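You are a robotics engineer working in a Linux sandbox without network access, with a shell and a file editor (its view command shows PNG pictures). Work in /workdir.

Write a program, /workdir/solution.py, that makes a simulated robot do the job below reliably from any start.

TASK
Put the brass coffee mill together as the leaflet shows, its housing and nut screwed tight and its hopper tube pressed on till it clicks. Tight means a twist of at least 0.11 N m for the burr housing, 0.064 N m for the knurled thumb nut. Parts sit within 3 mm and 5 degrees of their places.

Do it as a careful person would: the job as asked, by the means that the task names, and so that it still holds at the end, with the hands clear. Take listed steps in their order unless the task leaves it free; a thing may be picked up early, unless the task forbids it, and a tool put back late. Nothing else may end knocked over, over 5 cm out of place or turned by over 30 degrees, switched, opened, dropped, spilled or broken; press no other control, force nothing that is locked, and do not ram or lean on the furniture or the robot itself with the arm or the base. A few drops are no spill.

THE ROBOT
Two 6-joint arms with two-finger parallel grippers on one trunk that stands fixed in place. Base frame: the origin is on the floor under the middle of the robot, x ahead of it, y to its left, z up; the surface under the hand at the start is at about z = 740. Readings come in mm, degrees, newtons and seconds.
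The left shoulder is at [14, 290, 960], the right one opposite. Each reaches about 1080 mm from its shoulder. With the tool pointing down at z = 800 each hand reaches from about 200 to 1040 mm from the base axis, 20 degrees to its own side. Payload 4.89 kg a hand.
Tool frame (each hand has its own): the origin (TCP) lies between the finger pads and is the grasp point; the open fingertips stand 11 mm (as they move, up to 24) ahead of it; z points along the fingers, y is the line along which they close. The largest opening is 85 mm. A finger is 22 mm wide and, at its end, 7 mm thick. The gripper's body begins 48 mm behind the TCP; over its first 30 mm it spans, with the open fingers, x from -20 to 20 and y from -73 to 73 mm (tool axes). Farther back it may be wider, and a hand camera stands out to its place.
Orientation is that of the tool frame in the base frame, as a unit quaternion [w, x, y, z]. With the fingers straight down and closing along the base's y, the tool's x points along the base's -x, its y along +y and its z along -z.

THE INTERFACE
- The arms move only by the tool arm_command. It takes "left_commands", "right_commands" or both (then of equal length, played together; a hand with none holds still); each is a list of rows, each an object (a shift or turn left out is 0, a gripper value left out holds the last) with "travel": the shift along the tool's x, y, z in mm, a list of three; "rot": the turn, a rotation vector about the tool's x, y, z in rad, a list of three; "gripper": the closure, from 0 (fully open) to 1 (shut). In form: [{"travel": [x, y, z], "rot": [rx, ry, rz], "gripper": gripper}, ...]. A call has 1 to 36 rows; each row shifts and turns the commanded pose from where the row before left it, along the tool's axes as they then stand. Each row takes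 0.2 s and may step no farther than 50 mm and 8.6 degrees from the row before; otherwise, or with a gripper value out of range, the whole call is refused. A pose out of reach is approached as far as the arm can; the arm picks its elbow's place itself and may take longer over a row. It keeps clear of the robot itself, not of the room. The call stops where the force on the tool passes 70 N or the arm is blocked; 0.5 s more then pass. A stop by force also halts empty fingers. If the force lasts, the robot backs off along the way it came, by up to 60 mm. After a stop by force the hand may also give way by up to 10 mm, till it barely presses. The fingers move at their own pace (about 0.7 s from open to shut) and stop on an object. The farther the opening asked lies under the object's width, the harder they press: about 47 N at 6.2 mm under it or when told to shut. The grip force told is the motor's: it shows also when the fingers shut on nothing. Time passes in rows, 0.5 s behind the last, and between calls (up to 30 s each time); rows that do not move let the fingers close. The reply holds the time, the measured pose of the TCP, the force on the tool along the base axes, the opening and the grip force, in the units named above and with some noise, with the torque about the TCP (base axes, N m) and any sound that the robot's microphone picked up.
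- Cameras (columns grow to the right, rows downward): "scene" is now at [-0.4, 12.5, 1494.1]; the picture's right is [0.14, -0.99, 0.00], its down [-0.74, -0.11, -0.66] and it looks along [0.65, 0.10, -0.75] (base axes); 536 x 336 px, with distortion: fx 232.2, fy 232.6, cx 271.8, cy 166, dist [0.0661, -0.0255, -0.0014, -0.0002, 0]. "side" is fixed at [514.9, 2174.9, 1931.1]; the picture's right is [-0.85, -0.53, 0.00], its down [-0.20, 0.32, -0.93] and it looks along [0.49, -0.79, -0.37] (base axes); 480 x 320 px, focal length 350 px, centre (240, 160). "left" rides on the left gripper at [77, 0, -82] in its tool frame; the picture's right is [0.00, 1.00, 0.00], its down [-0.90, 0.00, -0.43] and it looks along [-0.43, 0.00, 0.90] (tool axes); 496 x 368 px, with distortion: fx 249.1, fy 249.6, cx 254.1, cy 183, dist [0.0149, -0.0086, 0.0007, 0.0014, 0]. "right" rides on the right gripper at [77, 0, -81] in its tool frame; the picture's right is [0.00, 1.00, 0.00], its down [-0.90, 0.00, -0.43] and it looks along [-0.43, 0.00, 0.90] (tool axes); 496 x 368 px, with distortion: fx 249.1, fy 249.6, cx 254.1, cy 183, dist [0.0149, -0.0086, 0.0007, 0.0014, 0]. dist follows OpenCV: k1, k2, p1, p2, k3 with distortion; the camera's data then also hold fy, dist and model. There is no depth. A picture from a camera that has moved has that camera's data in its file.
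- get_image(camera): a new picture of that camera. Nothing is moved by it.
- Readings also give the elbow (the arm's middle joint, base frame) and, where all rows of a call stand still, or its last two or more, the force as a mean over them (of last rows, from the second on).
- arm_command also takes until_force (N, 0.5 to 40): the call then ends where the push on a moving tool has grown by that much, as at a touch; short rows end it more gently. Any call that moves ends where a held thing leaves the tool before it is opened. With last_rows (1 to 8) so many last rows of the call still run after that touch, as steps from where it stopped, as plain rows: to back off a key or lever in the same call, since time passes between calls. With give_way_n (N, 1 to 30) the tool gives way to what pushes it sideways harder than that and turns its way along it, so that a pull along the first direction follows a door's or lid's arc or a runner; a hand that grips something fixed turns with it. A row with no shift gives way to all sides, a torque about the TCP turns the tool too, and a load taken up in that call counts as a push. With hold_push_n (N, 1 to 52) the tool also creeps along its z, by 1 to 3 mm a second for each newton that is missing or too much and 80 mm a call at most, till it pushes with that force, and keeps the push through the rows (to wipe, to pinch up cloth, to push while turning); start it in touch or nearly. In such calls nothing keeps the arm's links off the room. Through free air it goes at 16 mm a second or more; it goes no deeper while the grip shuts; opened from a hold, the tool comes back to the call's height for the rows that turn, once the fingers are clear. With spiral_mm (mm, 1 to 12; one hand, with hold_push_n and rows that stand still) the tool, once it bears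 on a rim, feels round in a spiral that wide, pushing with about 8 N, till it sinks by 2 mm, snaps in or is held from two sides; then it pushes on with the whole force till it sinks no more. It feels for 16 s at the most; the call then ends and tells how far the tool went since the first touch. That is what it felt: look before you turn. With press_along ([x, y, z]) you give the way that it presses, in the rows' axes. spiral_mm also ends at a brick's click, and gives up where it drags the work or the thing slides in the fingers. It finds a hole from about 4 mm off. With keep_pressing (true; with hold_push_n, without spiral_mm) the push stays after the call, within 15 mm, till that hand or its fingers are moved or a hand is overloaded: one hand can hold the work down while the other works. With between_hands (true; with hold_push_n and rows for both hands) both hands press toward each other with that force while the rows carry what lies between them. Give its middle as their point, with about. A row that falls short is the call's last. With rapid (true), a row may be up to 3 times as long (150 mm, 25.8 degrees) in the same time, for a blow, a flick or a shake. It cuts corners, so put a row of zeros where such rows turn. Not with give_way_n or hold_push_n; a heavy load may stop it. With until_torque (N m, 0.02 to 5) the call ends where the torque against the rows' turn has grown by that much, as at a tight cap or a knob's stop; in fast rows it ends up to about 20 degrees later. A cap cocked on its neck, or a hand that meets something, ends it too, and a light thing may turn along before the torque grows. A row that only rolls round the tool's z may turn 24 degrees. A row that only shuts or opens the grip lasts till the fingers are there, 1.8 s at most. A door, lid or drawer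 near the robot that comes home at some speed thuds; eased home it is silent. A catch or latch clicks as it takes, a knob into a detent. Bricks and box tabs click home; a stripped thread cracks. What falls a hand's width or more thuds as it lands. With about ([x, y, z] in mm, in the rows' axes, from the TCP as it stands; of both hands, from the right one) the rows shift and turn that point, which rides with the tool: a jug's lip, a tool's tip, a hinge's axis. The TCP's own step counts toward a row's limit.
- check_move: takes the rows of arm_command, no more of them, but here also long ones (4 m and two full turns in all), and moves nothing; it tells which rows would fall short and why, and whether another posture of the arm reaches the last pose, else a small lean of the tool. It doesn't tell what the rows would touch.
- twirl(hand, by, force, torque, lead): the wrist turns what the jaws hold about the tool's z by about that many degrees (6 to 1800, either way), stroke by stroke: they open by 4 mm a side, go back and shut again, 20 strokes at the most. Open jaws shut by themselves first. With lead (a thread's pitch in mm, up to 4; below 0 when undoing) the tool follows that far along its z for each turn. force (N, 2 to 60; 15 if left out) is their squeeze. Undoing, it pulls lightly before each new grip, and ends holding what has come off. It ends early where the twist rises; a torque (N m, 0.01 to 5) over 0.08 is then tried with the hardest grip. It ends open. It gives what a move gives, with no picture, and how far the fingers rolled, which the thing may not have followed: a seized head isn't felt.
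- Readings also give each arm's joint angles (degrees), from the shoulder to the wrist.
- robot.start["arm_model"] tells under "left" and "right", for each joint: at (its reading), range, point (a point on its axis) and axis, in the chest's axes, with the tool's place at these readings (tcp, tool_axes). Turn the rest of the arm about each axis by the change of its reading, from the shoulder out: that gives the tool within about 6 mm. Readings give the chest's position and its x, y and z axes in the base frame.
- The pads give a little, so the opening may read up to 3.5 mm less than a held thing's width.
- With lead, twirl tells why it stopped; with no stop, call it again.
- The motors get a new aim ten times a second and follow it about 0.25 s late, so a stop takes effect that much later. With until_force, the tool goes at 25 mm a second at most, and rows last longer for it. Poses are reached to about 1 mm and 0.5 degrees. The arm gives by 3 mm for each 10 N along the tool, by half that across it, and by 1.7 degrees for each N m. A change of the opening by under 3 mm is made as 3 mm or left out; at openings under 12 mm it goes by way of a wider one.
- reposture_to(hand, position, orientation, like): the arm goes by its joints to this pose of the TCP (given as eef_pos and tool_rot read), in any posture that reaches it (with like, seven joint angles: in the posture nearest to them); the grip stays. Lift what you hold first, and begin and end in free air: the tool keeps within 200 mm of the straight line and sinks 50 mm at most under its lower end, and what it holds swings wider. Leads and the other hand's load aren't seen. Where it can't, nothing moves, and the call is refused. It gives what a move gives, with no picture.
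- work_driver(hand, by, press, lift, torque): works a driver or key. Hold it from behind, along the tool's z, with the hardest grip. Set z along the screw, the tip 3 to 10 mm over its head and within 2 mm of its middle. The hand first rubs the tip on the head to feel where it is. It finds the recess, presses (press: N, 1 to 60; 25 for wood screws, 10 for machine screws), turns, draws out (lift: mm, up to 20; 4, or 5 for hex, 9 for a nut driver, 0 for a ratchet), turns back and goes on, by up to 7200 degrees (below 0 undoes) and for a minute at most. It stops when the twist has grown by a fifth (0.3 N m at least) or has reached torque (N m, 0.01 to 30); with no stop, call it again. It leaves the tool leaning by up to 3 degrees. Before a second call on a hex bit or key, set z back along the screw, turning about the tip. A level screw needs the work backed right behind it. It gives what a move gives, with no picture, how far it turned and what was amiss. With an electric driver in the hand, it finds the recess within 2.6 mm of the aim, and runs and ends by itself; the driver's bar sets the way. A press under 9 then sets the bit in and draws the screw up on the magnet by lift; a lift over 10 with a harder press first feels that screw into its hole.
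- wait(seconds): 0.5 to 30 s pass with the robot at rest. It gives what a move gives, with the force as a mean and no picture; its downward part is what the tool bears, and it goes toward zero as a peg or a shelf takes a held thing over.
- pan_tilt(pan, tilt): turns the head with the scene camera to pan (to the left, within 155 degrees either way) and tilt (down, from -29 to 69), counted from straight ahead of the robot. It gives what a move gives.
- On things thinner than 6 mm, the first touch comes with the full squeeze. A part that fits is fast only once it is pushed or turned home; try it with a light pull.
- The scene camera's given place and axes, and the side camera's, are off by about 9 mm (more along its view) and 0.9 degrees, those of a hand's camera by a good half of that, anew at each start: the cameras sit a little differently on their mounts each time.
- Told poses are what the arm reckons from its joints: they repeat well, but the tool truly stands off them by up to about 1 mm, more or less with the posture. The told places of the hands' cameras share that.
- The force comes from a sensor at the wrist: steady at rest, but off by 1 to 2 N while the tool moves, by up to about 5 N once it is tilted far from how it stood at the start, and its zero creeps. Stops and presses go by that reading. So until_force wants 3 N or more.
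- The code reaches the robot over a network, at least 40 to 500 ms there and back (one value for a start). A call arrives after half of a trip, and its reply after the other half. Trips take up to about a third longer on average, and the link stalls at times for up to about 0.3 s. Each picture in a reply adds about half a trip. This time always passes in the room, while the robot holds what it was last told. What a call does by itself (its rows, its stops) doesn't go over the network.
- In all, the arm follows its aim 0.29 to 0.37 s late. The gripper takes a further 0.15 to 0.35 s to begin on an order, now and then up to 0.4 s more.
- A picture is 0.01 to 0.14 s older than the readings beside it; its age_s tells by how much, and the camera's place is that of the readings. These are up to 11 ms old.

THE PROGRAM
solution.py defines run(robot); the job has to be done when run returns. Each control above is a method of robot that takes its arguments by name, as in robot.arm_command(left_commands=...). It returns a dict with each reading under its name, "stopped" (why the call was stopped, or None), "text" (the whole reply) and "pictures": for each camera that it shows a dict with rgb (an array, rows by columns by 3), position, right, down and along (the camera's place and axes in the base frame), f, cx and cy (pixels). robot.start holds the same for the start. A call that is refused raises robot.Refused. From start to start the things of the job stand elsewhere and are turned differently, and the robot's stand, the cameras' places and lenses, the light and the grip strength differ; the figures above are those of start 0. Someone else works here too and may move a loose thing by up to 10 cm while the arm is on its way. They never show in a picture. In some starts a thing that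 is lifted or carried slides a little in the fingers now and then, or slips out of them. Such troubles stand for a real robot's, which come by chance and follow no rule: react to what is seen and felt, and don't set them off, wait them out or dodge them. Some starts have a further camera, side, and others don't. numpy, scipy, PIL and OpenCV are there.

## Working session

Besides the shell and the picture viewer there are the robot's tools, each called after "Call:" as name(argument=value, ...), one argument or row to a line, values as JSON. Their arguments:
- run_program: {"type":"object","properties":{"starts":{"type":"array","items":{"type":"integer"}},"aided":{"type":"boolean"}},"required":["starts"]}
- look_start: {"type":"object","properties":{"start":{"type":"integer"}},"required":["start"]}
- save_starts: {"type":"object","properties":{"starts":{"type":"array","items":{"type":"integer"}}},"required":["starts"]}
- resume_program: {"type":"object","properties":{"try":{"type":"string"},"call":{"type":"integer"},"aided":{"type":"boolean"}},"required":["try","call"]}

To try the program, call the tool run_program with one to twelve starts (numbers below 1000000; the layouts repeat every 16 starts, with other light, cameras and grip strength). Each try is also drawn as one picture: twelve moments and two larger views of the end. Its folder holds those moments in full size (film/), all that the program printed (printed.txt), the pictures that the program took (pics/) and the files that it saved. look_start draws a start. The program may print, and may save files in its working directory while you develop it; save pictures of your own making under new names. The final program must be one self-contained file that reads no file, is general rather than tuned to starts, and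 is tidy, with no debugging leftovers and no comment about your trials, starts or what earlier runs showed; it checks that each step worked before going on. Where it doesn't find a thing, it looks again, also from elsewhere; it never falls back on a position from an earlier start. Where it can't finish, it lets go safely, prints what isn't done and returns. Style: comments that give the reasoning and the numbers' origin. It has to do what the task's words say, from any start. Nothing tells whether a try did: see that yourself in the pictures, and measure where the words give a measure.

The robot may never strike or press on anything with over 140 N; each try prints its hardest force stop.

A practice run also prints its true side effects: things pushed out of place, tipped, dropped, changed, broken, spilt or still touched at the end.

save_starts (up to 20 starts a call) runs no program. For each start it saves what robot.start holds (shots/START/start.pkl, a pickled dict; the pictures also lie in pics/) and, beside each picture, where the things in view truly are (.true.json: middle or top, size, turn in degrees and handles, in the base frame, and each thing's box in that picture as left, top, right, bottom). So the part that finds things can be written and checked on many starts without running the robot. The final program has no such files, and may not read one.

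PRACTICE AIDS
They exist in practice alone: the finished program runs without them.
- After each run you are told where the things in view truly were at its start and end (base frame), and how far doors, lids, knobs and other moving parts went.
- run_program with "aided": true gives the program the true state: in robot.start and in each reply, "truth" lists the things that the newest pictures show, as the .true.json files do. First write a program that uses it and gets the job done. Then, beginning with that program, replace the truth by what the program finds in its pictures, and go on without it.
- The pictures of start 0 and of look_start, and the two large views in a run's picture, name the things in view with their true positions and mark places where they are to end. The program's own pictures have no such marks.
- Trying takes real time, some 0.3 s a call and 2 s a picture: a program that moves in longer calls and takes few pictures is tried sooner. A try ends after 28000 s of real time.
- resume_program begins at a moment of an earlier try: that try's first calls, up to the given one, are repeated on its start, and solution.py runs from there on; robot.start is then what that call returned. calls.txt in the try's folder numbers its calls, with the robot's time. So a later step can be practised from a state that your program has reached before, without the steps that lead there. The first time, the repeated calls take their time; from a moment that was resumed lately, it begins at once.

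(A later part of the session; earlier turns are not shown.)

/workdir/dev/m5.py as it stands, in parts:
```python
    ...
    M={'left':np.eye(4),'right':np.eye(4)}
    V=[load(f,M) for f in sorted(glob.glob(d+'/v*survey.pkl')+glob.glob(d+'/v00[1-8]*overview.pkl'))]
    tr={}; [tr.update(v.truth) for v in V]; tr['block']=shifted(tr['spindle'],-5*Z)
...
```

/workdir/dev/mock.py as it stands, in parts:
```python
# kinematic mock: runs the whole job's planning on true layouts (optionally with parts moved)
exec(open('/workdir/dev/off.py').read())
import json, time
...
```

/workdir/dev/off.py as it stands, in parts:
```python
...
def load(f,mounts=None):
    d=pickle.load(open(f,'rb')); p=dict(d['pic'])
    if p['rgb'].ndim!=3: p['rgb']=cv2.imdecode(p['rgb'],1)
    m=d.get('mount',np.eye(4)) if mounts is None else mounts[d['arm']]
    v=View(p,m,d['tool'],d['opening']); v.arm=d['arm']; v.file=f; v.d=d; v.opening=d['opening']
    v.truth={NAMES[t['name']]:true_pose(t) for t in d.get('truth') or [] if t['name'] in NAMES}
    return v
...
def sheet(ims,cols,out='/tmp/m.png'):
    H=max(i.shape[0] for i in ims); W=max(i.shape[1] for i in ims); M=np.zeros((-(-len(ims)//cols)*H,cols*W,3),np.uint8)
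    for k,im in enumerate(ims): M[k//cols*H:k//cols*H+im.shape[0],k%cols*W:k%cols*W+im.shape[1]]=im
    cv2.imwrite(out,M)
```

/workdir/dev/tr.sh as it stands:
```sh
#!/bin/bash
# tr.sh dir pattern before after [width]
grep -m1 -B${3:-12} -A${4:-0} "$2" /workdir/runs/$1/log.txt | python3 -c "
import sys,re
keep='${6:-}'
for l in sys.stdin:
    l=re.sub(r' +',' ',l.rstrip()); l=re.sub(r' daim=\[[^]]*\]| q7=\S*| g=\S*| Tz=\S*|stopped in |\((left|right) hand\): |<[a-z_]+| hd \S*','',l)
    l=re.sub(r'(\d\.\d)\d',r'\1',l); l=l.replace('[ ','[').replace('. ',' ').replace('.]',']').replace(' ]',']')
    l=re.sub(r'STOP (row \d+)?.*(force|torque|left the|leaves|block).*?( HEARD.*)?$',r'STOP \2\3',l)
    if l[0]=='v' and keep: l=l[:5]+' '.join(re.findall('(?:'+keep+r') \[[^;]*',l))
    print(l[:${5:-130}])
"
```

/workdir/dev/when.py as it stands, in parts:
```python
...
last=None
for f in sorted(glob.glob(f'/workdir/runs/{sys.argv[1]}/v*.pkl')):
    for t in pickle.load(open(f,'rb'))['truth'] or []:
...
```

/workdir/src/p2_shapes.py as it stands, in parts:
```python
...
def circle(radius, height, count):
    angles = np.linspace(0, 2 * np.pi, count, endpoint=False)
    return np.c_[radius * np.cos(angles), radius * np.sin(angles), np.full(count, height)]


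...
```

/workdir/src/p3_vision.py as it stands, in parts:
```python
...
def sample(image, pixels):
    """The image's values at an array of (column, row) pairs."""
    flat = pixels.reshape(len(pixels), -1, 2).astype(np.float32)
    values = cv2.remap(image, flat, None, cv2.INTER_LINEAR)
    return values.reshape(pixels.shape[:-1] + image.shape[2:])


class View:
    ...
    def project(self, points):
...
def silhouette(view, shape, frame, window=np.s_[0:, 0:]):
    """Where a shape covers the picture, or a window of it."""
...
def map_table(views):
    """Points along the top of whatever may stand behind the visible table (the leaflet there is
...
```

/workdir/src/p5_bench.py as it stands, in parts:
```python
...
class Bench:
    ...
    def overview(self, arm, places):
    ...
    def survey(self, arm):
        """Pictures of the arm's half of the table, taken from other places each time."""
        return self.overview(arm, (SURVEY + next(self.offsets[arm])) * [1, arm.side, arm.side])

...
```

Call:
run_program(
  starts=[1,2,4,5,9,12],
  aided=true,
)

```text
start 1: the program ran to its end; ended at 879 s after 450 calls; force stops 0; side effects: none; picture: runs/031_start1/film.png
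truly, at the start (base frame, mm): mill cup middle [830.0, 261.0, 762.0], turned 178.0 degrees; burr spindle middle [807.0, -154.0, 813.0], turned -70.0 degrees; ring burr middle [672.0, -62.0, 752.0], turned 77.0 degrees; domed lid middle [762.0, 68.0, 750.0], turned 72.0 degrees; mill crank middle [789.0, -306.0, 756.0], turned -71.0 degrees; burr housing middle [843.0, -50.0, 756.0], turned -63.0 degrees; hopper tube middle [690.0, 222.0, 765.0], turned 138.0 degrees; knurled thumb nut middle [891.0, 104.0, 746.0], turned -115.0 degrees; spindle block middle [807.0, -154.0, 749.0], turned -70.0 degrees
truly, at the end (base frame, mm): mill cup middle [599.0, -1.0, 762.0], turned 117.0 degrees; burr spindle middle [599.0, -1.0, 847.0], turned 94.0 degrees; ring burr middle [599.0, -1.0, 807.0], turned 62.0 degrees; domed lid middle [599.0, -1.0, 881.0], turned 54.0 degrees; mill crank middle [564.0, -8.0, 908.0], turned -169.0 degrees; burr housing middle [599.0, -1.0, 793.0], turned -124.0 degrees; hopper tube middle [599.0, -1.0, 839.0], turned -102.0 degrees; knurled thumb nut middle [598.0, -1.0, 912.0], turned 30.0 degrees
t=261 Trying again: the tube is not in the fingers.
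t=677 Trying again: the nut does not come tight.
t=879 end cpu 29 calls 450

start 2: the program ran to its end; ended at 274 s after 118 calls; force stops 0; side effects: gmill cup on the floor; picture: runs/031_start2/film.png
truly, at the start (base frame, mm): mill cup middle [852.0, -196.0, 762.0], turned -36.0 degrees; burr spindle middle [684.0, -5.0, 813.0], turned -101.0 degrees; ring burr middle [588.0, 124.0, 752.0], turned 45.0 degrees; domed lid middle [613.0, 450.0, 750.0], turned -66.0 degrees; mill crank middle [810.0, -89.0, 756.0], turned -20.0 degrees; burr housing middle [715.0, 203.0, 756.0], turned 108.0 degrees; hopper tube middle [848.0, 181.0, 765.0], turned -15.0 degrees; knurled thumb nut middle [721.0, 67.0, 746.0], turned -47.0 degrees; spindle block middle [684.0, -5.0, 749.0], turned -101.0 degrees
truly, at the end (base frame, mm): mill cup middle [299.0, 159.0, 22.0], turned 8.0 degrees; burr spindle middle [684.0, -5.0, 813.0], turned -101.0 degrees; ring burr middle [588.0, 124.0, 752.0], turned 45.0 degrees; domed lid middle [606.0, 449.0, 750.0], turned -67.0 degrees; mill crank middle [810.0, -89.0, 756.0], turned -20.0 degrees; burr housing middle [639.0, 485.0, 767.0], turned 124.0 degrees; hopper tube middle [848.0, 181.0, 765.0], turned -15.0 degrees; knurled thumb nut middle [721.0, 67.0, 746.0], turned -47.0 degrees; spindle block middle [684.0, -5.0, 749.0], turned -101.0 degrees
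t=76 Trying again: the cup is not where it was.
t=123 Trying again: the cup is nowhere to be seen.
t=145 Trying again: the cup is not where it was.
t=194 Trying again: the cup is nowhere to be seen.
t=209 Trying again: the cup is not where it was.
t=227 Trying again: the housing is not in the fingers.
t=272 Trying again: the housing is nowhere to be seen.
t=274 Traceback (most recent call last):
  File "solution.py", line 1675, in run
    try: _run(robot)
         ~~~~^^^^^^^
  File "solution.py", line 1595, in run
    assembly.persist(*steps[0][1:])
    ~~~~~~~~~~~~~~~~^^^^^^^^^^^^^^^
  File "solution.py", line 1279, in persist
    return step(*arguments)
  File "solution.py", line 1520, in fit_housing
    self.set_on("housing")
    ~~~~~~~~~~~^^^^^^^^^^^
  File "solution.py", line 1477, in set_on
    remedies.pop(0)(name)
    ~~~~~~~~~~~~~~~^^^^^^
  File "solution.py", line 1423, in bring
    arm = next((arm for arm in self.arms if arm.load), None) or self.fetch(name)
                                                                ~~~~~~~~~~^^^^^^
  File "solution.py", line 1385, in fetch
    frame = self.parts[name]
            ~~~~~~~~~~^^^^^^
KeyError: 'housing'

t=274 end cpu 15 calls 118

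start 4: the program ran to its end; ended at 71 s after 29 calls; force stops 0; side effects: none; picture: runs/031_start4/film.png
truly, at the start (base frame, mm): mill cup middle [816.0, 189.0, 762.0], turned -2.0 degrees; burr spindle middle [817.0, -201.0, 813.0], turned -126.0 degrees; ring burr middle [610.0, -179.0, 752.0], turned 165.0 degrees; domed lid middle [631.0, -68.0, 750.0], turned -17.0 degrees; mill crank middle [565.0, -391.0, 756.0], turned -112.0 degrees; burr housing middle [710.0, 23.0, 756.0], turned -76.0 degrees; hopper tube middle [512.0, -10.0, 765.0], turned 88.0 degrees; knurled thumb nut middle [707.0, -238.0, 746.0], turned -138.0 degrees; spindle block middle [817.0, -200.0, 749.0], turned -126.0 degrees
truly, at the end (base frame, mm): mill cup middle [635.0, 90.0, 762.0], turned -44.0 degrees; burr spindle middle [817.0, -201.0, 813.0], turned -126.0 degrees; ring burr middle [610.0, -179.0, 752.0], turned 165.0 degrees; domed lid middle [631.0, -68.0, 750.0], turned -17.0 degrees; mill crank middle [565.0, -391.0, 756.0], turned -112.0 degrees; burr housing middle [710.0, 23.0, 756.0], turned -76.0 degrees; hopper tube middle [512.0, -10.0, 765.0], turned 88.0 degrees; knurled thumb nut middle [707.0, -238.0, 746.0], turned -138.0 degrees; spindle block middle [817.0, -200.0, 749.0], turned -126.0 degrees
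t=69 Trying again: the cup is not in the fingers.
t=71 Traceback (most recent call last):
  File "solution.py", line 1675, in run
    try: _run(robot)
         ~~~~^^^^^^^
  File "solution.py", line 1595, in run
    assembly.persist(*steps[0][1:])
    ~~~~~~~~~~~~~~~~^^^^^^^^^^^^^^^
  File "solution.py", line 1278, in persist
    self.recover(trouble)
    ~~~~~~~~~~~~^^^^^^^^^
  File "solution.py", line 1295, in recover
    before = self.axis
             ^^^^^^^^^
  File "solution.py", line 1267, in axis
    return np.append(self.parts[self.mill][:2, 3], TABLE)
                     ~~~~~~~~~~^^^^^^^^^^^
KeyError: 'cup'

t=71 end cpu 8 calls 29

start 5: the program ran to its end; ended at 847 s after 386 calls; force stops 0; side effects: none; picture: runs/031_start5/film.png
truly, at the start (base frame, mm): mill cup middle [625.0, -144.0, 762.0], turned -110.0 degrees; burr spindle middle [669.0, 46.0, 813.0], turned -59.0 degrees; ring burr middle [816.0, 193.0, 752.0], turned -101.0 degrees; domed lid middle [589.0, 231.0, 750.0], turned -165.0 degrees; mill crank middle [800.0, 261.0, 756.0], turned -23.0 degrees; burr housing middle [727.0, 165.0, 756.0], turned 114.0 degrees; hopper tube middle [764.0, 345.0, 765.0], turned -15.0 degrees; knurled thumb nut middle [533.0, 43.0, 746.0], turned 12.0 degrees; spindle block middle [668.0, 46.0, 749.0], turned -59.0 degrees; leaflet middle [1003.0, 160.0, 873.0], turned -87.0 degrees
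truly, at the end (base frame, mm): mill cup middle [622.0, -143.0, 762.0], turned -107.0 degrees; burr spindle middle [622.0, -143.0, 847.0], turned -95.0 degrees; domed lid middle [622.0, -143.0, 881.0], turned -76.0 degrees; mill crank middle [585.0, -142.0, 907.0], turned 178.0 degrees; burr housing middle [622.0, -143.0, 793.0], turned -150.0 degrees; hopper tube middle [622.0, -143.0, 839.0], turned 98.0 degrees; knurled thumb nut middle [621.0, -143.0, 912.0], turned -118.0 degrees
t=61 Trying again: the housing is not where it was.
t=763 Trying again: the nut does not come tight.
t=847 end cpu 27 calls 386

start 9: the program ran to its end; ended at 877 s after 431 calls; force stops 0; side effects: none; picture: runs/031_start9/film.png
truly, at the start (base frame, mm): mill cup middle [643.0, 276.0, 762.0], turned 131.0 degrees; burr spindle middle [729.0, 134.0, 813.0], turned -100.0 degrees; ring burr middle [634.0, 140.0, 752.0], turned -176.0 degrees; domed lid middle [516.0, 318.0, 750.0], turned -148.0 degrees; mill crank middle [775.0, 243.0, 756.0], turned 17.0 degrees; burr housing middle [679.0, 542.0, 756.0], turned -73.0 degrees; hopper tube middle [671.0, 406.0, 765.0], turned 81.0 degrees; knurled thumb nut middle [553.0, 155.0, 746.0], turned 94.0 degrees; spindle block middle [729.0, 135.0, 749.0], turned -100.0 degrees
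truly, at the end (base frame, mm): mill cup middle [547.0, 0.0, 762.0], turned 53.0 degrees; burr spindle middle [547.0, 0.0, 847.0], turned -75.0 degrees; ring burr middle [548.0, 1.0, 807.0], turned -158.0 degrees; domed lid middle [548.0, 0.0, 881.0], turned -116.0 degrees; mill crank middle [513.0, -11.0, 907.0], turned -163.0 degrees; burr housing middle [547.0, 0.0, 793.0], turned -42.0 degrees; hopper tube middle [547.0, 0.0, 839.0], turned -179.0 degrees; knurled thumb nut middle [547.0, 0.0, 912.0], turned 65.0 degrees
t=244 Trying again: the spindle does not sit right.
t=356 Trying again: the spindle does not go in.
t=544 Trying again: the lid is not in the fingers.
t=877 end cpu 32 calls 431

start 12: the program ran to its end; ended at 664 s after 346 calls; force stops 0; side effects: none; picture: runs/031_start12/film.png
truly, at the start (base frame, mm): mill cup middle [674.0, 195.0, 762.0], turned -1.0 degrees; burr spindle middle [756.0, -66.0, 813.0], turned -123.0 degrees; ring burr middle [563.0, -187.0, 752.0], turned -134.0 degrees; domed lid middle [612.0, -44.0, 750.0], turned 53.0 degrees; mill crank middle [831.0, -205.0, 756.0], turned -165.0 degrees; burr housing middle [710.0, 296.0, 756.0], turned 62.0 degrees; hopper tube middle [783.0, 127.0, 765.0], turned 17.0 degrees; knurled thumb nut middle [736.0, -366.0, 746.0], turned 14.0 degrees; spindle block middle [756.0, -66.0, 749.0], turned -123.0 degrees
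truly, at the end (base frame, mm): mill cup middle [568.0, 42.0, 762.0], turned 18.0 degrees; domed lid middle [568.0, 43.0, 881.0], turned 9.0 degrees; mill crank middle [596.0, 65.0, 907.0], turned 38.0 degrees; burr housing middle [568.0, 42.0, 793.0], turned 140.0 degrees; hopper tube middle [568.0, 42.0, 839.0], turned 33.0 degrees; knurled thumb nut middle [568.0, 43.0, 912.0], turned -1.0 degrees
t=247 Trying again: the tube is not where it was.
t=664 end cpu 27 calls 346
```

```bash
cd /workdir && dev/tr.sh 031_start2 "Trying" 16 12 120 "cup"; echo;  dev/tr.sh 031_start2 "housing is not in" 4 0 120 "housing"; echo; dev/tr.sh 031_start4 "Trying" 6 0 120 "cup"; echo; dev/tr.sh 031_start1 "Trying" 6 6 120 "tube"; echo; dev/tr.sh 031_start9 "Trying again: the lid" 6 4 120 "lid"
```

```text
## t=40 Done: find the parts
c20 t=52.5 r travel n=13 p=[851.1 -196.9 831.5] yaw=-0.1 w=79.2 F=[0.1 -0.2 0.3]
v009 cup [852, -196] z740 y-36 t0 sq=0
 fit spot cup s=0.7 [852.8 -196.1 739.9] tilt [0 0] moved [1.0 0.3 0.0]
c22 t=54.5 r reach_for n=1 p=[852 -196.7 831.6] yaw=-0.1 w=79.2 F=[0.1 0.2 -0.1]
c23 t=57.9 r reach_for n=12 p=[852.5 -196.7 774.8] yaw=-0.1 w=79.2 F=[0.2 0.5 0.4]
v010 cup [852, -196] z740 y-36 t0 sq=0
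 fit spot cup s=0.7 [852.5 -195.8 740.1] tilt [0 0] moved [-0.3 0.3 0.2]
c25 t=59.7 r reach_for n=1 p=[852.2 -195.8 775.2] yaw=-0.1 w=79.2 F=[0.1 0.2 0.2]
c26 t=62.2 r jaws n=1 p=[852.2 -195.8 775.2] yaw=-0.1 w=50.4 F=[0.0 0.1 0.4]
c27 t=63.8 r take n=3 p=[852.4 -195.7 799.7] yaw=-0.1 w=50.4 F=[0.1 0 -1.9]
c28 t=72.1 r travel n=35 p=[299.3 159.8 787.4] yaw=30.0 w=50.4 F=[0.6 0 -2]
c29 t=74.7 r put_down n=8 p=[299.5 159.6 769.2] yaw=30.0 w=50.4 F=[0.4 0.1 -1.8]
c30 t=76.3 r jaws n=1 p=[299.6 159.6 769.2] yaw=30.0 w=66.9 F=[0.3 0.0 -0.5] HEARD thud, thud
v011 cup [299, 159] z10 y8 t0 sq=0
 fit spot cup s=0.0 [298.1 162.2 740.1] tilt [0.0 -0.2] moved [-1.7 2.3 -0.0]
## t=76 Trying again: the cup is not where it was.
c32 t=78.5 r jaws n=1 p=[299.5 159.6 769.1] yaw=30.0 w=82.9 F=[0.2 0.0 0.0]
c33 t=82.6 r travel n=15 p=[269.4 118.9 1040] yaw=0.2 w=82.9 F=[0.3 0.1 -0.1]
v012 cup [299, 159] z0 y8 t0 sq=0
c35 t=85.2 r travel n=5 p=[229 199 1040.4] yaw=0.2 w=82.9 F=[-0.0 0.5 0.0]
v013 cup [299, 159] z0 y8 t0 sq=0
c37 t=90.2 r travel n=17 p=[550.1 -360.5 1040] yaw=19.8 w=82.9 F=[0.4 -0.4 0.1]
v014 
c39 t=94.8 r travel n=15 p=[749.9 -359.4 1040] yaw=-260.0 w=82.9 F=[0.3 -0.0 0.3]
v015 
c41 t=98.7 r travel n=12 p=[729.2 -29.3 1039.3] yaw=19.9 w=82.9 F=[0.3 0.3 -0.1]
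v016 
c43 t=102.1 r travel n=9 p=[549.6 10 1039.8] yaw=20.0 w=82.9 F=[0.1 0.1 0.0]

c93 t=223.3 l travel n=21 p=[600.3 429.7 1040.7] yaw=-0.1 w=49.9 F=[-0.3 0.1 -1.9]
v038 housing [607, 430] z990 y61 t34 sq=0
 inhand housing [-0.7 0.6 -1.3] tilt 34
c95 t=227.1 l travel n=18 p=[751 428.7 1039.8] yaw=-60.5 w=0.0 F=[-0.2 -0.2 0] STOP left the HEARD thud
## t=227 Trying again: the housing is not in the fingers.

c24 t=61.8 l reach_for n=11 p=[812.2 192.9 777.5] yaw=-44.9 w=79.2 F=[2.1 0.8 2.1]
v010 cup [816, 189] z740 y-2 t0 sq=0
 fit spot cup s=0.7 [815.9 188.9 740.0] tilt [0 0] moved [-0.0 -0.2 -0.3]
c26 t=64.6 l jaws n=1 p=[812.2 192.9 777.6] yaw=-44.9 w=50.8 F=[2.1 0.7 2.1]
c27 t=66.1 l take n=3 p=[811.8 192.9 802.7] yaw=-44.9 w=50.8 F=[2.7 0.8 -0.9]
c28 t=69.1 l travel n=17 p=[592.7 121.5 802.4] yaw=-99.5 w=4.4 F=[1.4 3.3 1.2] STOP left the
## t=69 Trying again: the cup is not in the fingers.

c129 t=253.0 l reach_for n=13 p=[687.2 224.3 775.6] yaw=-42.1 w=78.5 F=[0.5 0.7 0.7]
v032 tube [690, 222] z740 y138 t90 sq=44
 fit spot tube s=0.6 [718.1 196.8 765.7] tilt [-60.0 -67.0] moved [-0.0 0.2 0.2]
c131 t=255.8 l jaws n=1 p=[687.2 224.3 775.7] yaw=-42.2 w=50.8 F=[0.5 0.6 0.7]
c132 t=257.2 l take n=3 p=[687 224.1 799.9] yaw=-42.0 w=50.8 F=[0.4 1.3 -1.7]
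c133 t=261.1 l travel n=35 p=[664 129.8 980.1] yaw=-21.9 w=40.3 F=[0.8 -1.2 -0.1] STOP left the HEARD thud
## t=261 Trying again: the tube is not in the fingers.
c134 t=262.9 l jaws n=1 p=[663.9 129.8 980] yaw=-21.9 w=56.4 F=[0.7 -1.1 -0.2]
c135 t=266.2 l travel n=12 p=[633.5 90 1040.4] yaw=-0.1 w=85.1 F=[-0.3 -0.9 -0.2]
v033 
c137 t=268.6 l travel n=7 p=[593.9 170 1040] yaw=-0.1 w=85.1 F=[-0.1 -1.0 0.0]
v034 
 detect tube [521.6 323.1 765.5] tilt [65.2 62.0]

c276 t=537.5 l reach_for n=9 p=[521.8 318.4 766.7] yaw=-0.1 w=78.8 F=[1.1 0.3 -0.1]
v053 lid [516, 318] z740 y-148 t0 sq=-2
 fit spot lid s=0.6 [515.8 318.3 739.9] tilt [0 0] moved [-0.0 0.0 0.0]
c278 t=540.5 l jaws n=1 p=[522 318.5 767] yaw=-0.1 w=50.8 F=[1.3 0.3 -0.0]
c279 t=542.1 l take n=3 p=[521.6 318.3 791.5] yaw=-0.1 w=50.8 F=[1 0.9 -1]
c280 t=544.2 l travel n=20 p=[539.8 265.5 822.1] yaw=5.8 w=0.0 F=[1.6 0.6 -0.6] STOP left the
## t=544 Trying again: the lid is not in the fingers.
c281 t=545.8 l jaws n=1 p=[539.8 265.6 822.1] yaw=5.8 w=16.0 F=[1.6 0.7 -0.4]
c282 t=549.8 l travel n=15 p=[509.9 225.6 1040.2] yaw=-0.1 w=85.2 F=[0.7 1.7 0.8]
v054 lid [515, 316] z740 y-145 t0
c284 t=552.7 l travel n=7 p=[469.8 305.3 1039.6] yaw=-0.1 w=85.2 F=[0.3 0.9 0.2]
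```

```bash
cd /workdir && cat > dev/tm.py <<'E'
exec(open('/workdir/dev/off.py').read())
ims=[]
for d in sorted(sum((glob.glob('/workdir/runs/'+a) for a in sys.argv[1:]),[])):
    M={'left':np.eye(4),'right':np.eye(4)}
    V=[load(f,M) for f in sorted(glob.glob(d+'/v*survey.pkl')+glob.glob(d+'/v00[1-8]*overview.pkl'))]
    V=[v for v in V if (v.rgb.min(2)>250).mean()<.04]
    tr={}; [tr.update(v.truth) for v in V]
    try: W,S=map_table(V)
    except TypeError: W,S=map_table(V,tr or pickle.load(open(glob.glob(d+'/v009*')[0],'rb'))['parts'])
    cells=np.stack(np.meshgrid(np.arange(1300,200,-4.),np.arange(850,-850,-4.),740,indexing='ij'),-1)[:,:,0]
    st=np.array([np.where((sample((~silhouette(v,*v.fingers)).astype(np.float32),v.project(cells))>.99)[...,None],sample(v.rgb,v.project(cells)),np.nan) for v in V])
    import warnings; warnings.simplefilter('ignore')
    im=np.ascontiguousarray(np.nan_to_num(np.nanmedian(st,0))[...,::-1]).astype(np.uint8)
    for P,c in ((W,(0,0,255)),(S,(255,0,0))):
        for p in P: cv2.circle(im,(int((850-p[1])/4),int((1300-p[0])/4)),0 if c[0] else 1,c,-1)
    cv2.putText(im,d.split('/')[-1],(3,13),0,.45,(0,255,255),1); ims.append(im)
sheet(ims,3)
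E
python3 dev/tm.py '031*'
```

```text
(no output)
```

View /tmp/m.png

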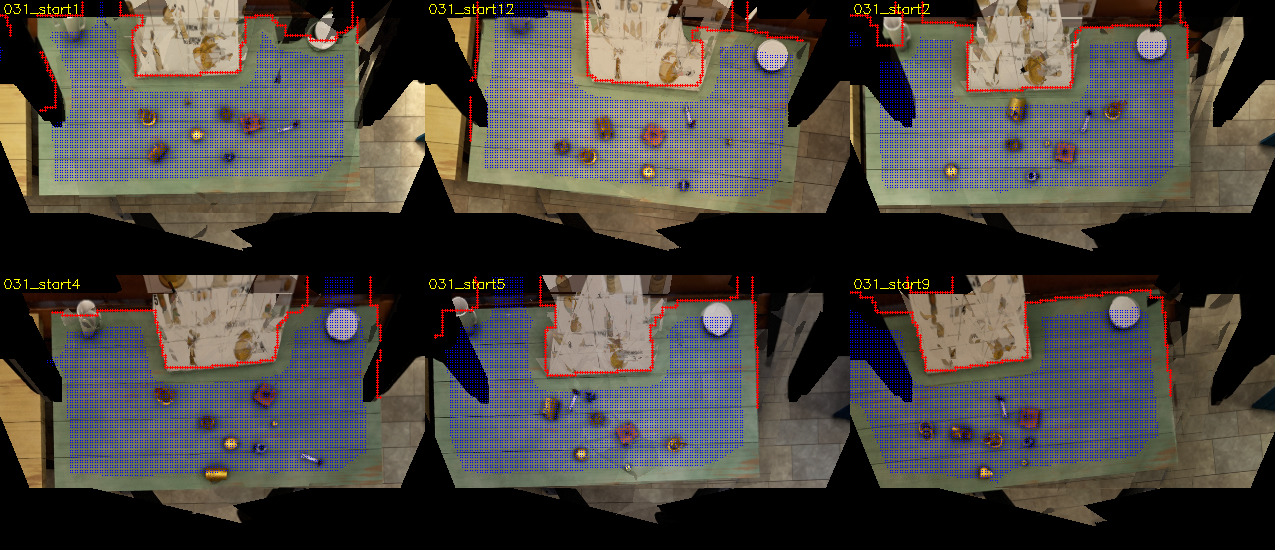

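```bash
cd /workdir && for s in 1 5; do sed -n '/Done: put the crank/,$p' runs/031_start$s/log.txt > /tmp/l.txt; mkdir -p runs/tmp; cp /tmp/l.txt runs/tmp/log.txt; dev/tr.sh tmp "Done" 0 400 135 "nut|crank" | grep -E "^v|sits|STOP torque|##|fit_nut" | head -${N:-22}; echo; done; dev/tr.sh 031_start9 "Trying" 62 0 120 "spindle|cup" | grep -v "centre\|travel"
```

```text
## t=446 Done: put the crank on
v060 nut [891, 104] z740 y-115 t0 sq=41
v061 nut [891, 104] z740 y-115 t0 sq=41
v062 crank [623, -25] z889 y-46 t3 nut [649, 55] z905 y165 t1 sq=41
v063 crank [623, -25] z889 y-46 t3 nut [597, -1] z938 y165 t1 sq=41
v064 crank [623, -26] z889 y-46 t3 nut [598, 0] z911 y161 t1 sq=41
v065 
 sits nut True lift -0.5 s=0.7 min 0.2
c254 t=495.2 r fit_nut n=10 p=[518.5 -0.1 912.3] yaw=-0.8 w=0.0 F=[0.4 2 1.3]
v066 crank [623, -26] z889 y-46 t3 nut [598, 0] z911 y161 t1 sq=41
v067 crank [623, -26] z889 y-46 t3 nut [598, 0] z911 y161 t1 sq=41
c305 t=613.2 l spin n=16 p=[597.7 0.1 928.6] yaw=-70.4 w=19.1 F=[-1.1 -0.1 0.3] STOP torque
c308 t=617.6 l spin n=10 p=[597.9 0.1 928.6] yaw=-74.2 w=19.1 F=[-0.2 -0.3 0.6] STOP torque
v068 crank [564, -11] z891 y-162 t1 nut [598, 0] z905 y38 t1 sq=41
 sits nut False lift 1.0 s=0.2 min 0.1
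c314 t=628.5 l spin n=16 p=[598.2 -0.2 926.7] yaw=-259.3 w=19.5 F=[-0.7 1 -0.3] STOP torque
c317 t=633.0 l spin n=10 p=[598.3 0.1 926.5] yaw=-264.3 w=19.5 F=[-0.9 0.9 -0.2] STOP torque
v069 crank [563, -11] z890 y-163 t2 nut [597, -1] z905 y38 t1 sq=41
 sits nut False lift -1.5 s=0.3 min 0.1
c323 t=641.2 l spin n=16 p=[597.9 -0.3 924.9] yaw=-259.0 w=19.5 F=[-1.3 1.7 -0.2] STOP torque
c327 t=647.7 l spin n=10 p=[597.7 0.1 924.7] yaw=-266.9 w=19.5 F=[-0.2 1.3 0.7] STOP torque
v070 crank [563, -11] z889 y-163 t3 nut [597, 0] z905 y45 t0 sq=41

## t=517 Done: put the crank on
v061 nut [533, 43] z740 y12 t0 sq=-14
v062 nut [533, 43] z740 y12 t0 sq=-14
v063 crank [613, -179] z890 y-104 t2 nut [675, -198] z904 y-33 t0 sq=-14
v064 crank [613, -179] z890 y-104 t2 nut [620, -143] z937 y-33 t0 sq=-14
v065 crank [613, -179] z889 y-103 t3 nut [621, -144] z911 y-36 t1 sq=-14
v066 crank [613, -179] z889 y-103 t3 sq=-14
 sits nut True lift -0.5 s=0.6 min 0.2
c265 t=569.6 l fit_nut n=9 p=[544.3 -117.1 913.2] yaw=-19.0 w=0.0 F=[-1.8 0.5 -1.4]
v067 crank [613, -179] z889 y-103 t3 nut [621, -144] z911 y-36 t1 sq=-14
v068 crank [613, -179] z889 y-103 t3 nut [621, -144] z911 y-36 t1 sq=-14
c304 t=665.7 r spin n=16 p=[622.4 -144.2 928.6] yaw=-207.0 w=20.1 F=[0 0 1.9] STOP torque
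c312 t=679.8 r spin n=16 p=[622.4 -144.4 928.5] yaw=-207.7 w=20.1 F=[0.3 0.2 2.1] STOP torque
c320 t=694.7 r spin n=16 p=[622.8 -144.8 928.8] yaw=-214.6 w=20.1 F=[0.2 -0.1 1.9] STOP torque
c328 t=709.4 r spin n=16 p=[623.6 -144.7 929] yaw=-217.4 w=19.2 F=[-0.7 -0.4 1] STOP torque
c336 t=725.2 r spin n=16 p=[622.2 -145.2 928.9] yaw=55.4 w=19.2 F=[-1.8 -1.1 1.3] STOP torque
c344 t=740.6 r spin n=16 p=[622.7 -144.7 928.8] yaw=-218.4 w=19.2 F=[-0.7 -0.3 0.8] STOP torque
c352 t=755.6 r spin n=16 p=[622.8 -144.4 928.6] yaw=-228.2 w=20.1 F=[-0.8 -0.3 1.2] STOP torque
## t=763 Trying again: the nut does not come tight.
v069 
 sits nut True lift -3.5 s=0.6 min 0.1
c364 t=793.9 l fit_nut n=9 p=[542.6 -126.4 932.6] yaw=-8.8 w=0.0 F=[-2.3 0.9 -0.5] STOP force

c68 t=157.2 l ease n=2 p=[548.1 0.6 825.1] yaw=-168.7 w=45.2 F=[0.1 -0.3 2]
c69 t=158.8 l jaws n=1 p=[548.1 0.6 825.1] yaw=-168.8 w=61.2 F=[0.2 0.7 1.3]
c70 t=163.3 l spin n=18 p=[548.2 0.4 824.8] yaw=-228.8 w=61.2 F=[0.9 0.5 0.4]
c71 t=165.6 l jaws n=1 p=[548.2 0.4 824.9] yaw=-228.8 w=44.5 F=[1.0 0.5 0.3]
c72 t=167.4 l bear n=4 p=[548.2 0.3 824.2] yaw=-228.8 w=44.5 F=[-3.2 3.2 18.5]
c73 t=168.9 l bear n=3 p=[548.3 0.1 823.6] yaw=-228.8 w=44.5 F=[-0.7 3.6 20.0]
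c74 t=170.5 l bear n=3 p=[548.4 0.2 823.5] yaw=-228.8 w=44.5 F=[-0.8 0.4 21.1]
c75 t=173.0 l spin n=16 p=[548 0.3 822.8] yaw=13.4 w=44.5 F=[-0.3 1.5 1.6] STOP torque
c76 t=174.8 l bear n=4 p=[548 0.3 822.8] yaw=13.9 w=44.5 F=[-4 3.9 20.7]
c77 t=176.3 l bear n=3 p=[548 0.3 822.8] yaw=13.9 w=44.5 F=[-2.3 2 21.9]
c78 t=177.9 l bear n=3 p=[548 0.3 822.8] yaw=13.9 w=44.5 F=[-2.4 1.9 22.6]
c79 t=179.2 l spin n=10 p=[548.2 0.2 822.8] yaw=13.3 w=44.5 F=[0.5 1.2 1.7] STOP torque
c80 t=180.8 l jaws n=1 p=[548.2 0.3 822.8] yaw=13.3 w=60.8 F=[0.5 0.9 0.4]
v019 cup [549, 0] z740 y53 t0
 fit spot cup s=0.6 [548.3 0.3 740.0] tilt [0 0] moved [-0.5 1.1 0.0]
 sits housing True lift -0.5 s=0.5 min 0.1
## t=181 Done: screw the burr housing into the cup
v020 spindle [729, 134] z745 y-100 t0
 fit spot spindle s=0.5 [729.1 134.4 744.9] tilt [0 0] moved [0.4 2.5 -0.0]
c84 t=188.3 l reach_for n=1 p=[733.6 140.4 927.4] yaw=60.0 w=36.8 F=[1.3 -1.6 0.9]
c85 t=192.9 l reach_for n=18 p=[733.1 140.7 842] yaw=60.0 w=36.8 F=[1.3 -1.3 0.2]
v021 spindle [729, 134] z745 y-100 t0
 fit spot spindle s=0.5 [729.0 134.7 744.9] tilt [0 0] moved [-0.0 0.3 0.0]
c87 t=195.6 l jaws n=1 p=[733.1 140.7 842] yaw=60.0 w=8.8 F=[1.2 -1.4 0.2]
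c88 t=197.2 l take n=3 p=[732.8 140.7 867.3] yaw=60.0 w=8.8 F=[1.7 -0.9 -1.1]
v022 cup [549, 0] z740 y53 t0 spindle [607, 48] z819 y-120 t1
 inhand spindle [0.1 -0.1 -0.1] tilt 1
 fit spot_load spindle s=0.5 [604.7 46.2 815.2] tilt [-0.6 1.0] moved [-13.6 -11.7 -3.9]
 fit spot mill up to the housing s=0.6 [547.7 -0.2 739.9] tilt [0 0] moved [-0.5 -0.5 -0.0]
c92 t=207.0 l feed n=6 p=[554.4 5 898.2] yaw=39.6 w=8.8 F=[1.4 -0.7 -0.1]
 miss [0.0 -0.2] lean [0.2 0.4]
c94 t=211.4 l feed n=11 p=[553.7 4.9 877.3] yaw=39.6 w=8.8 F=[1.4 -0.6 -0.5]
c95 t=212.9 l jaws n=1 p=[553.7 4.9 877.4] yaw=39.6 w=24.8 F=[1.4 -0.6 0.2]
v023 cup [549, 2] z740 y54 t0 spindle [549, 1] z779 y-121 t0
 fit spot spindle s=0.5 [546.3 -0.1 779.0] tilt [-1.5 1.4] moved [-1.4 0.1 0.0]
 fit spot_spindle ? s=0.6 [546.3 -0.0 779.0] tilt [-1.5 1.4] moved [0.0 0.0 0]
v024 
 fit spot mill up to the housing s=0.6 [548.2 1.2 739.7] tilt [0 0] moved [0.5 1.5 -0.2]
 sits spindle False lift 4.5 s=0.4 min 0.2
c100 t=223.4 l straighten n=10 p=[555.1 5.5 876.5] yaw=30.2 w=36.8 F=[1.4 -0.6 0.6]
c101 t=225.8 l jaws n=1 p=[555.1 5.6 876.5] yaw=30.2 w=8.8 F=[1.2 -0.6 0.7]
c102 t=227.8 l jaws n=1 p=[555.1 5.6 876.5] yaw=30.2 w=24.8 F=[1.2 -0.6 0.7]
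v025 cup [549, 2] z740 y54 t0 spindle [550, -1] z778 y-121 t3
 fit spot spindle s=0.4 [554.3 -3.5 778.9] tilt [-0.0 -1.5] moved [6.0 -4.8 -0.0]
 fit spot_spindle ? s=0.6 [554.0 -4.4 778.9] tilt [-0.0 -1.5] moved [-0.2 -0.8 0]
c105 t=236.6 l straighten n=9 p=[550.7 -5 875.6] yaw=-74.7 w=36.8 F=[-0.1 2.9 -0.1]
c106 t=238.2 l jaws n=1 p=[550.9 -5 875.7] yaw=-75.2 w=8.8 F=[0.5 2.7 -0.3]
c107 t=239.8 l jaws n=1 p=[550.1 -5.8 875.9] yaw=-75.2 w=24.4 F=[0.6 2.8 0.0]
v026 cup [549, 1] z740 y54 t0 spindle [550, -2] z778 y-121 t3
 fit spot spindle s=0.3 [546.5 -1.5 778.9] tilt [1.5 1.5] moved [-1.6 -2.8 -0.0]
 fit spot_spindle ? s=0.5 [546.5 -1.5 778.9] tilt [1.5 1.5] moved [-0.0 -0.0 0]
v027 
 fit spot mill up to the housing s=0.6 [548.0 1.4 739.8] tilt [0 0] moved [-0.1 0.1 -0.1]
 sits spindle False lift 3.0 s=0.5 min 0.3
## t=244 Trying again: the spindle does not sit right.
```

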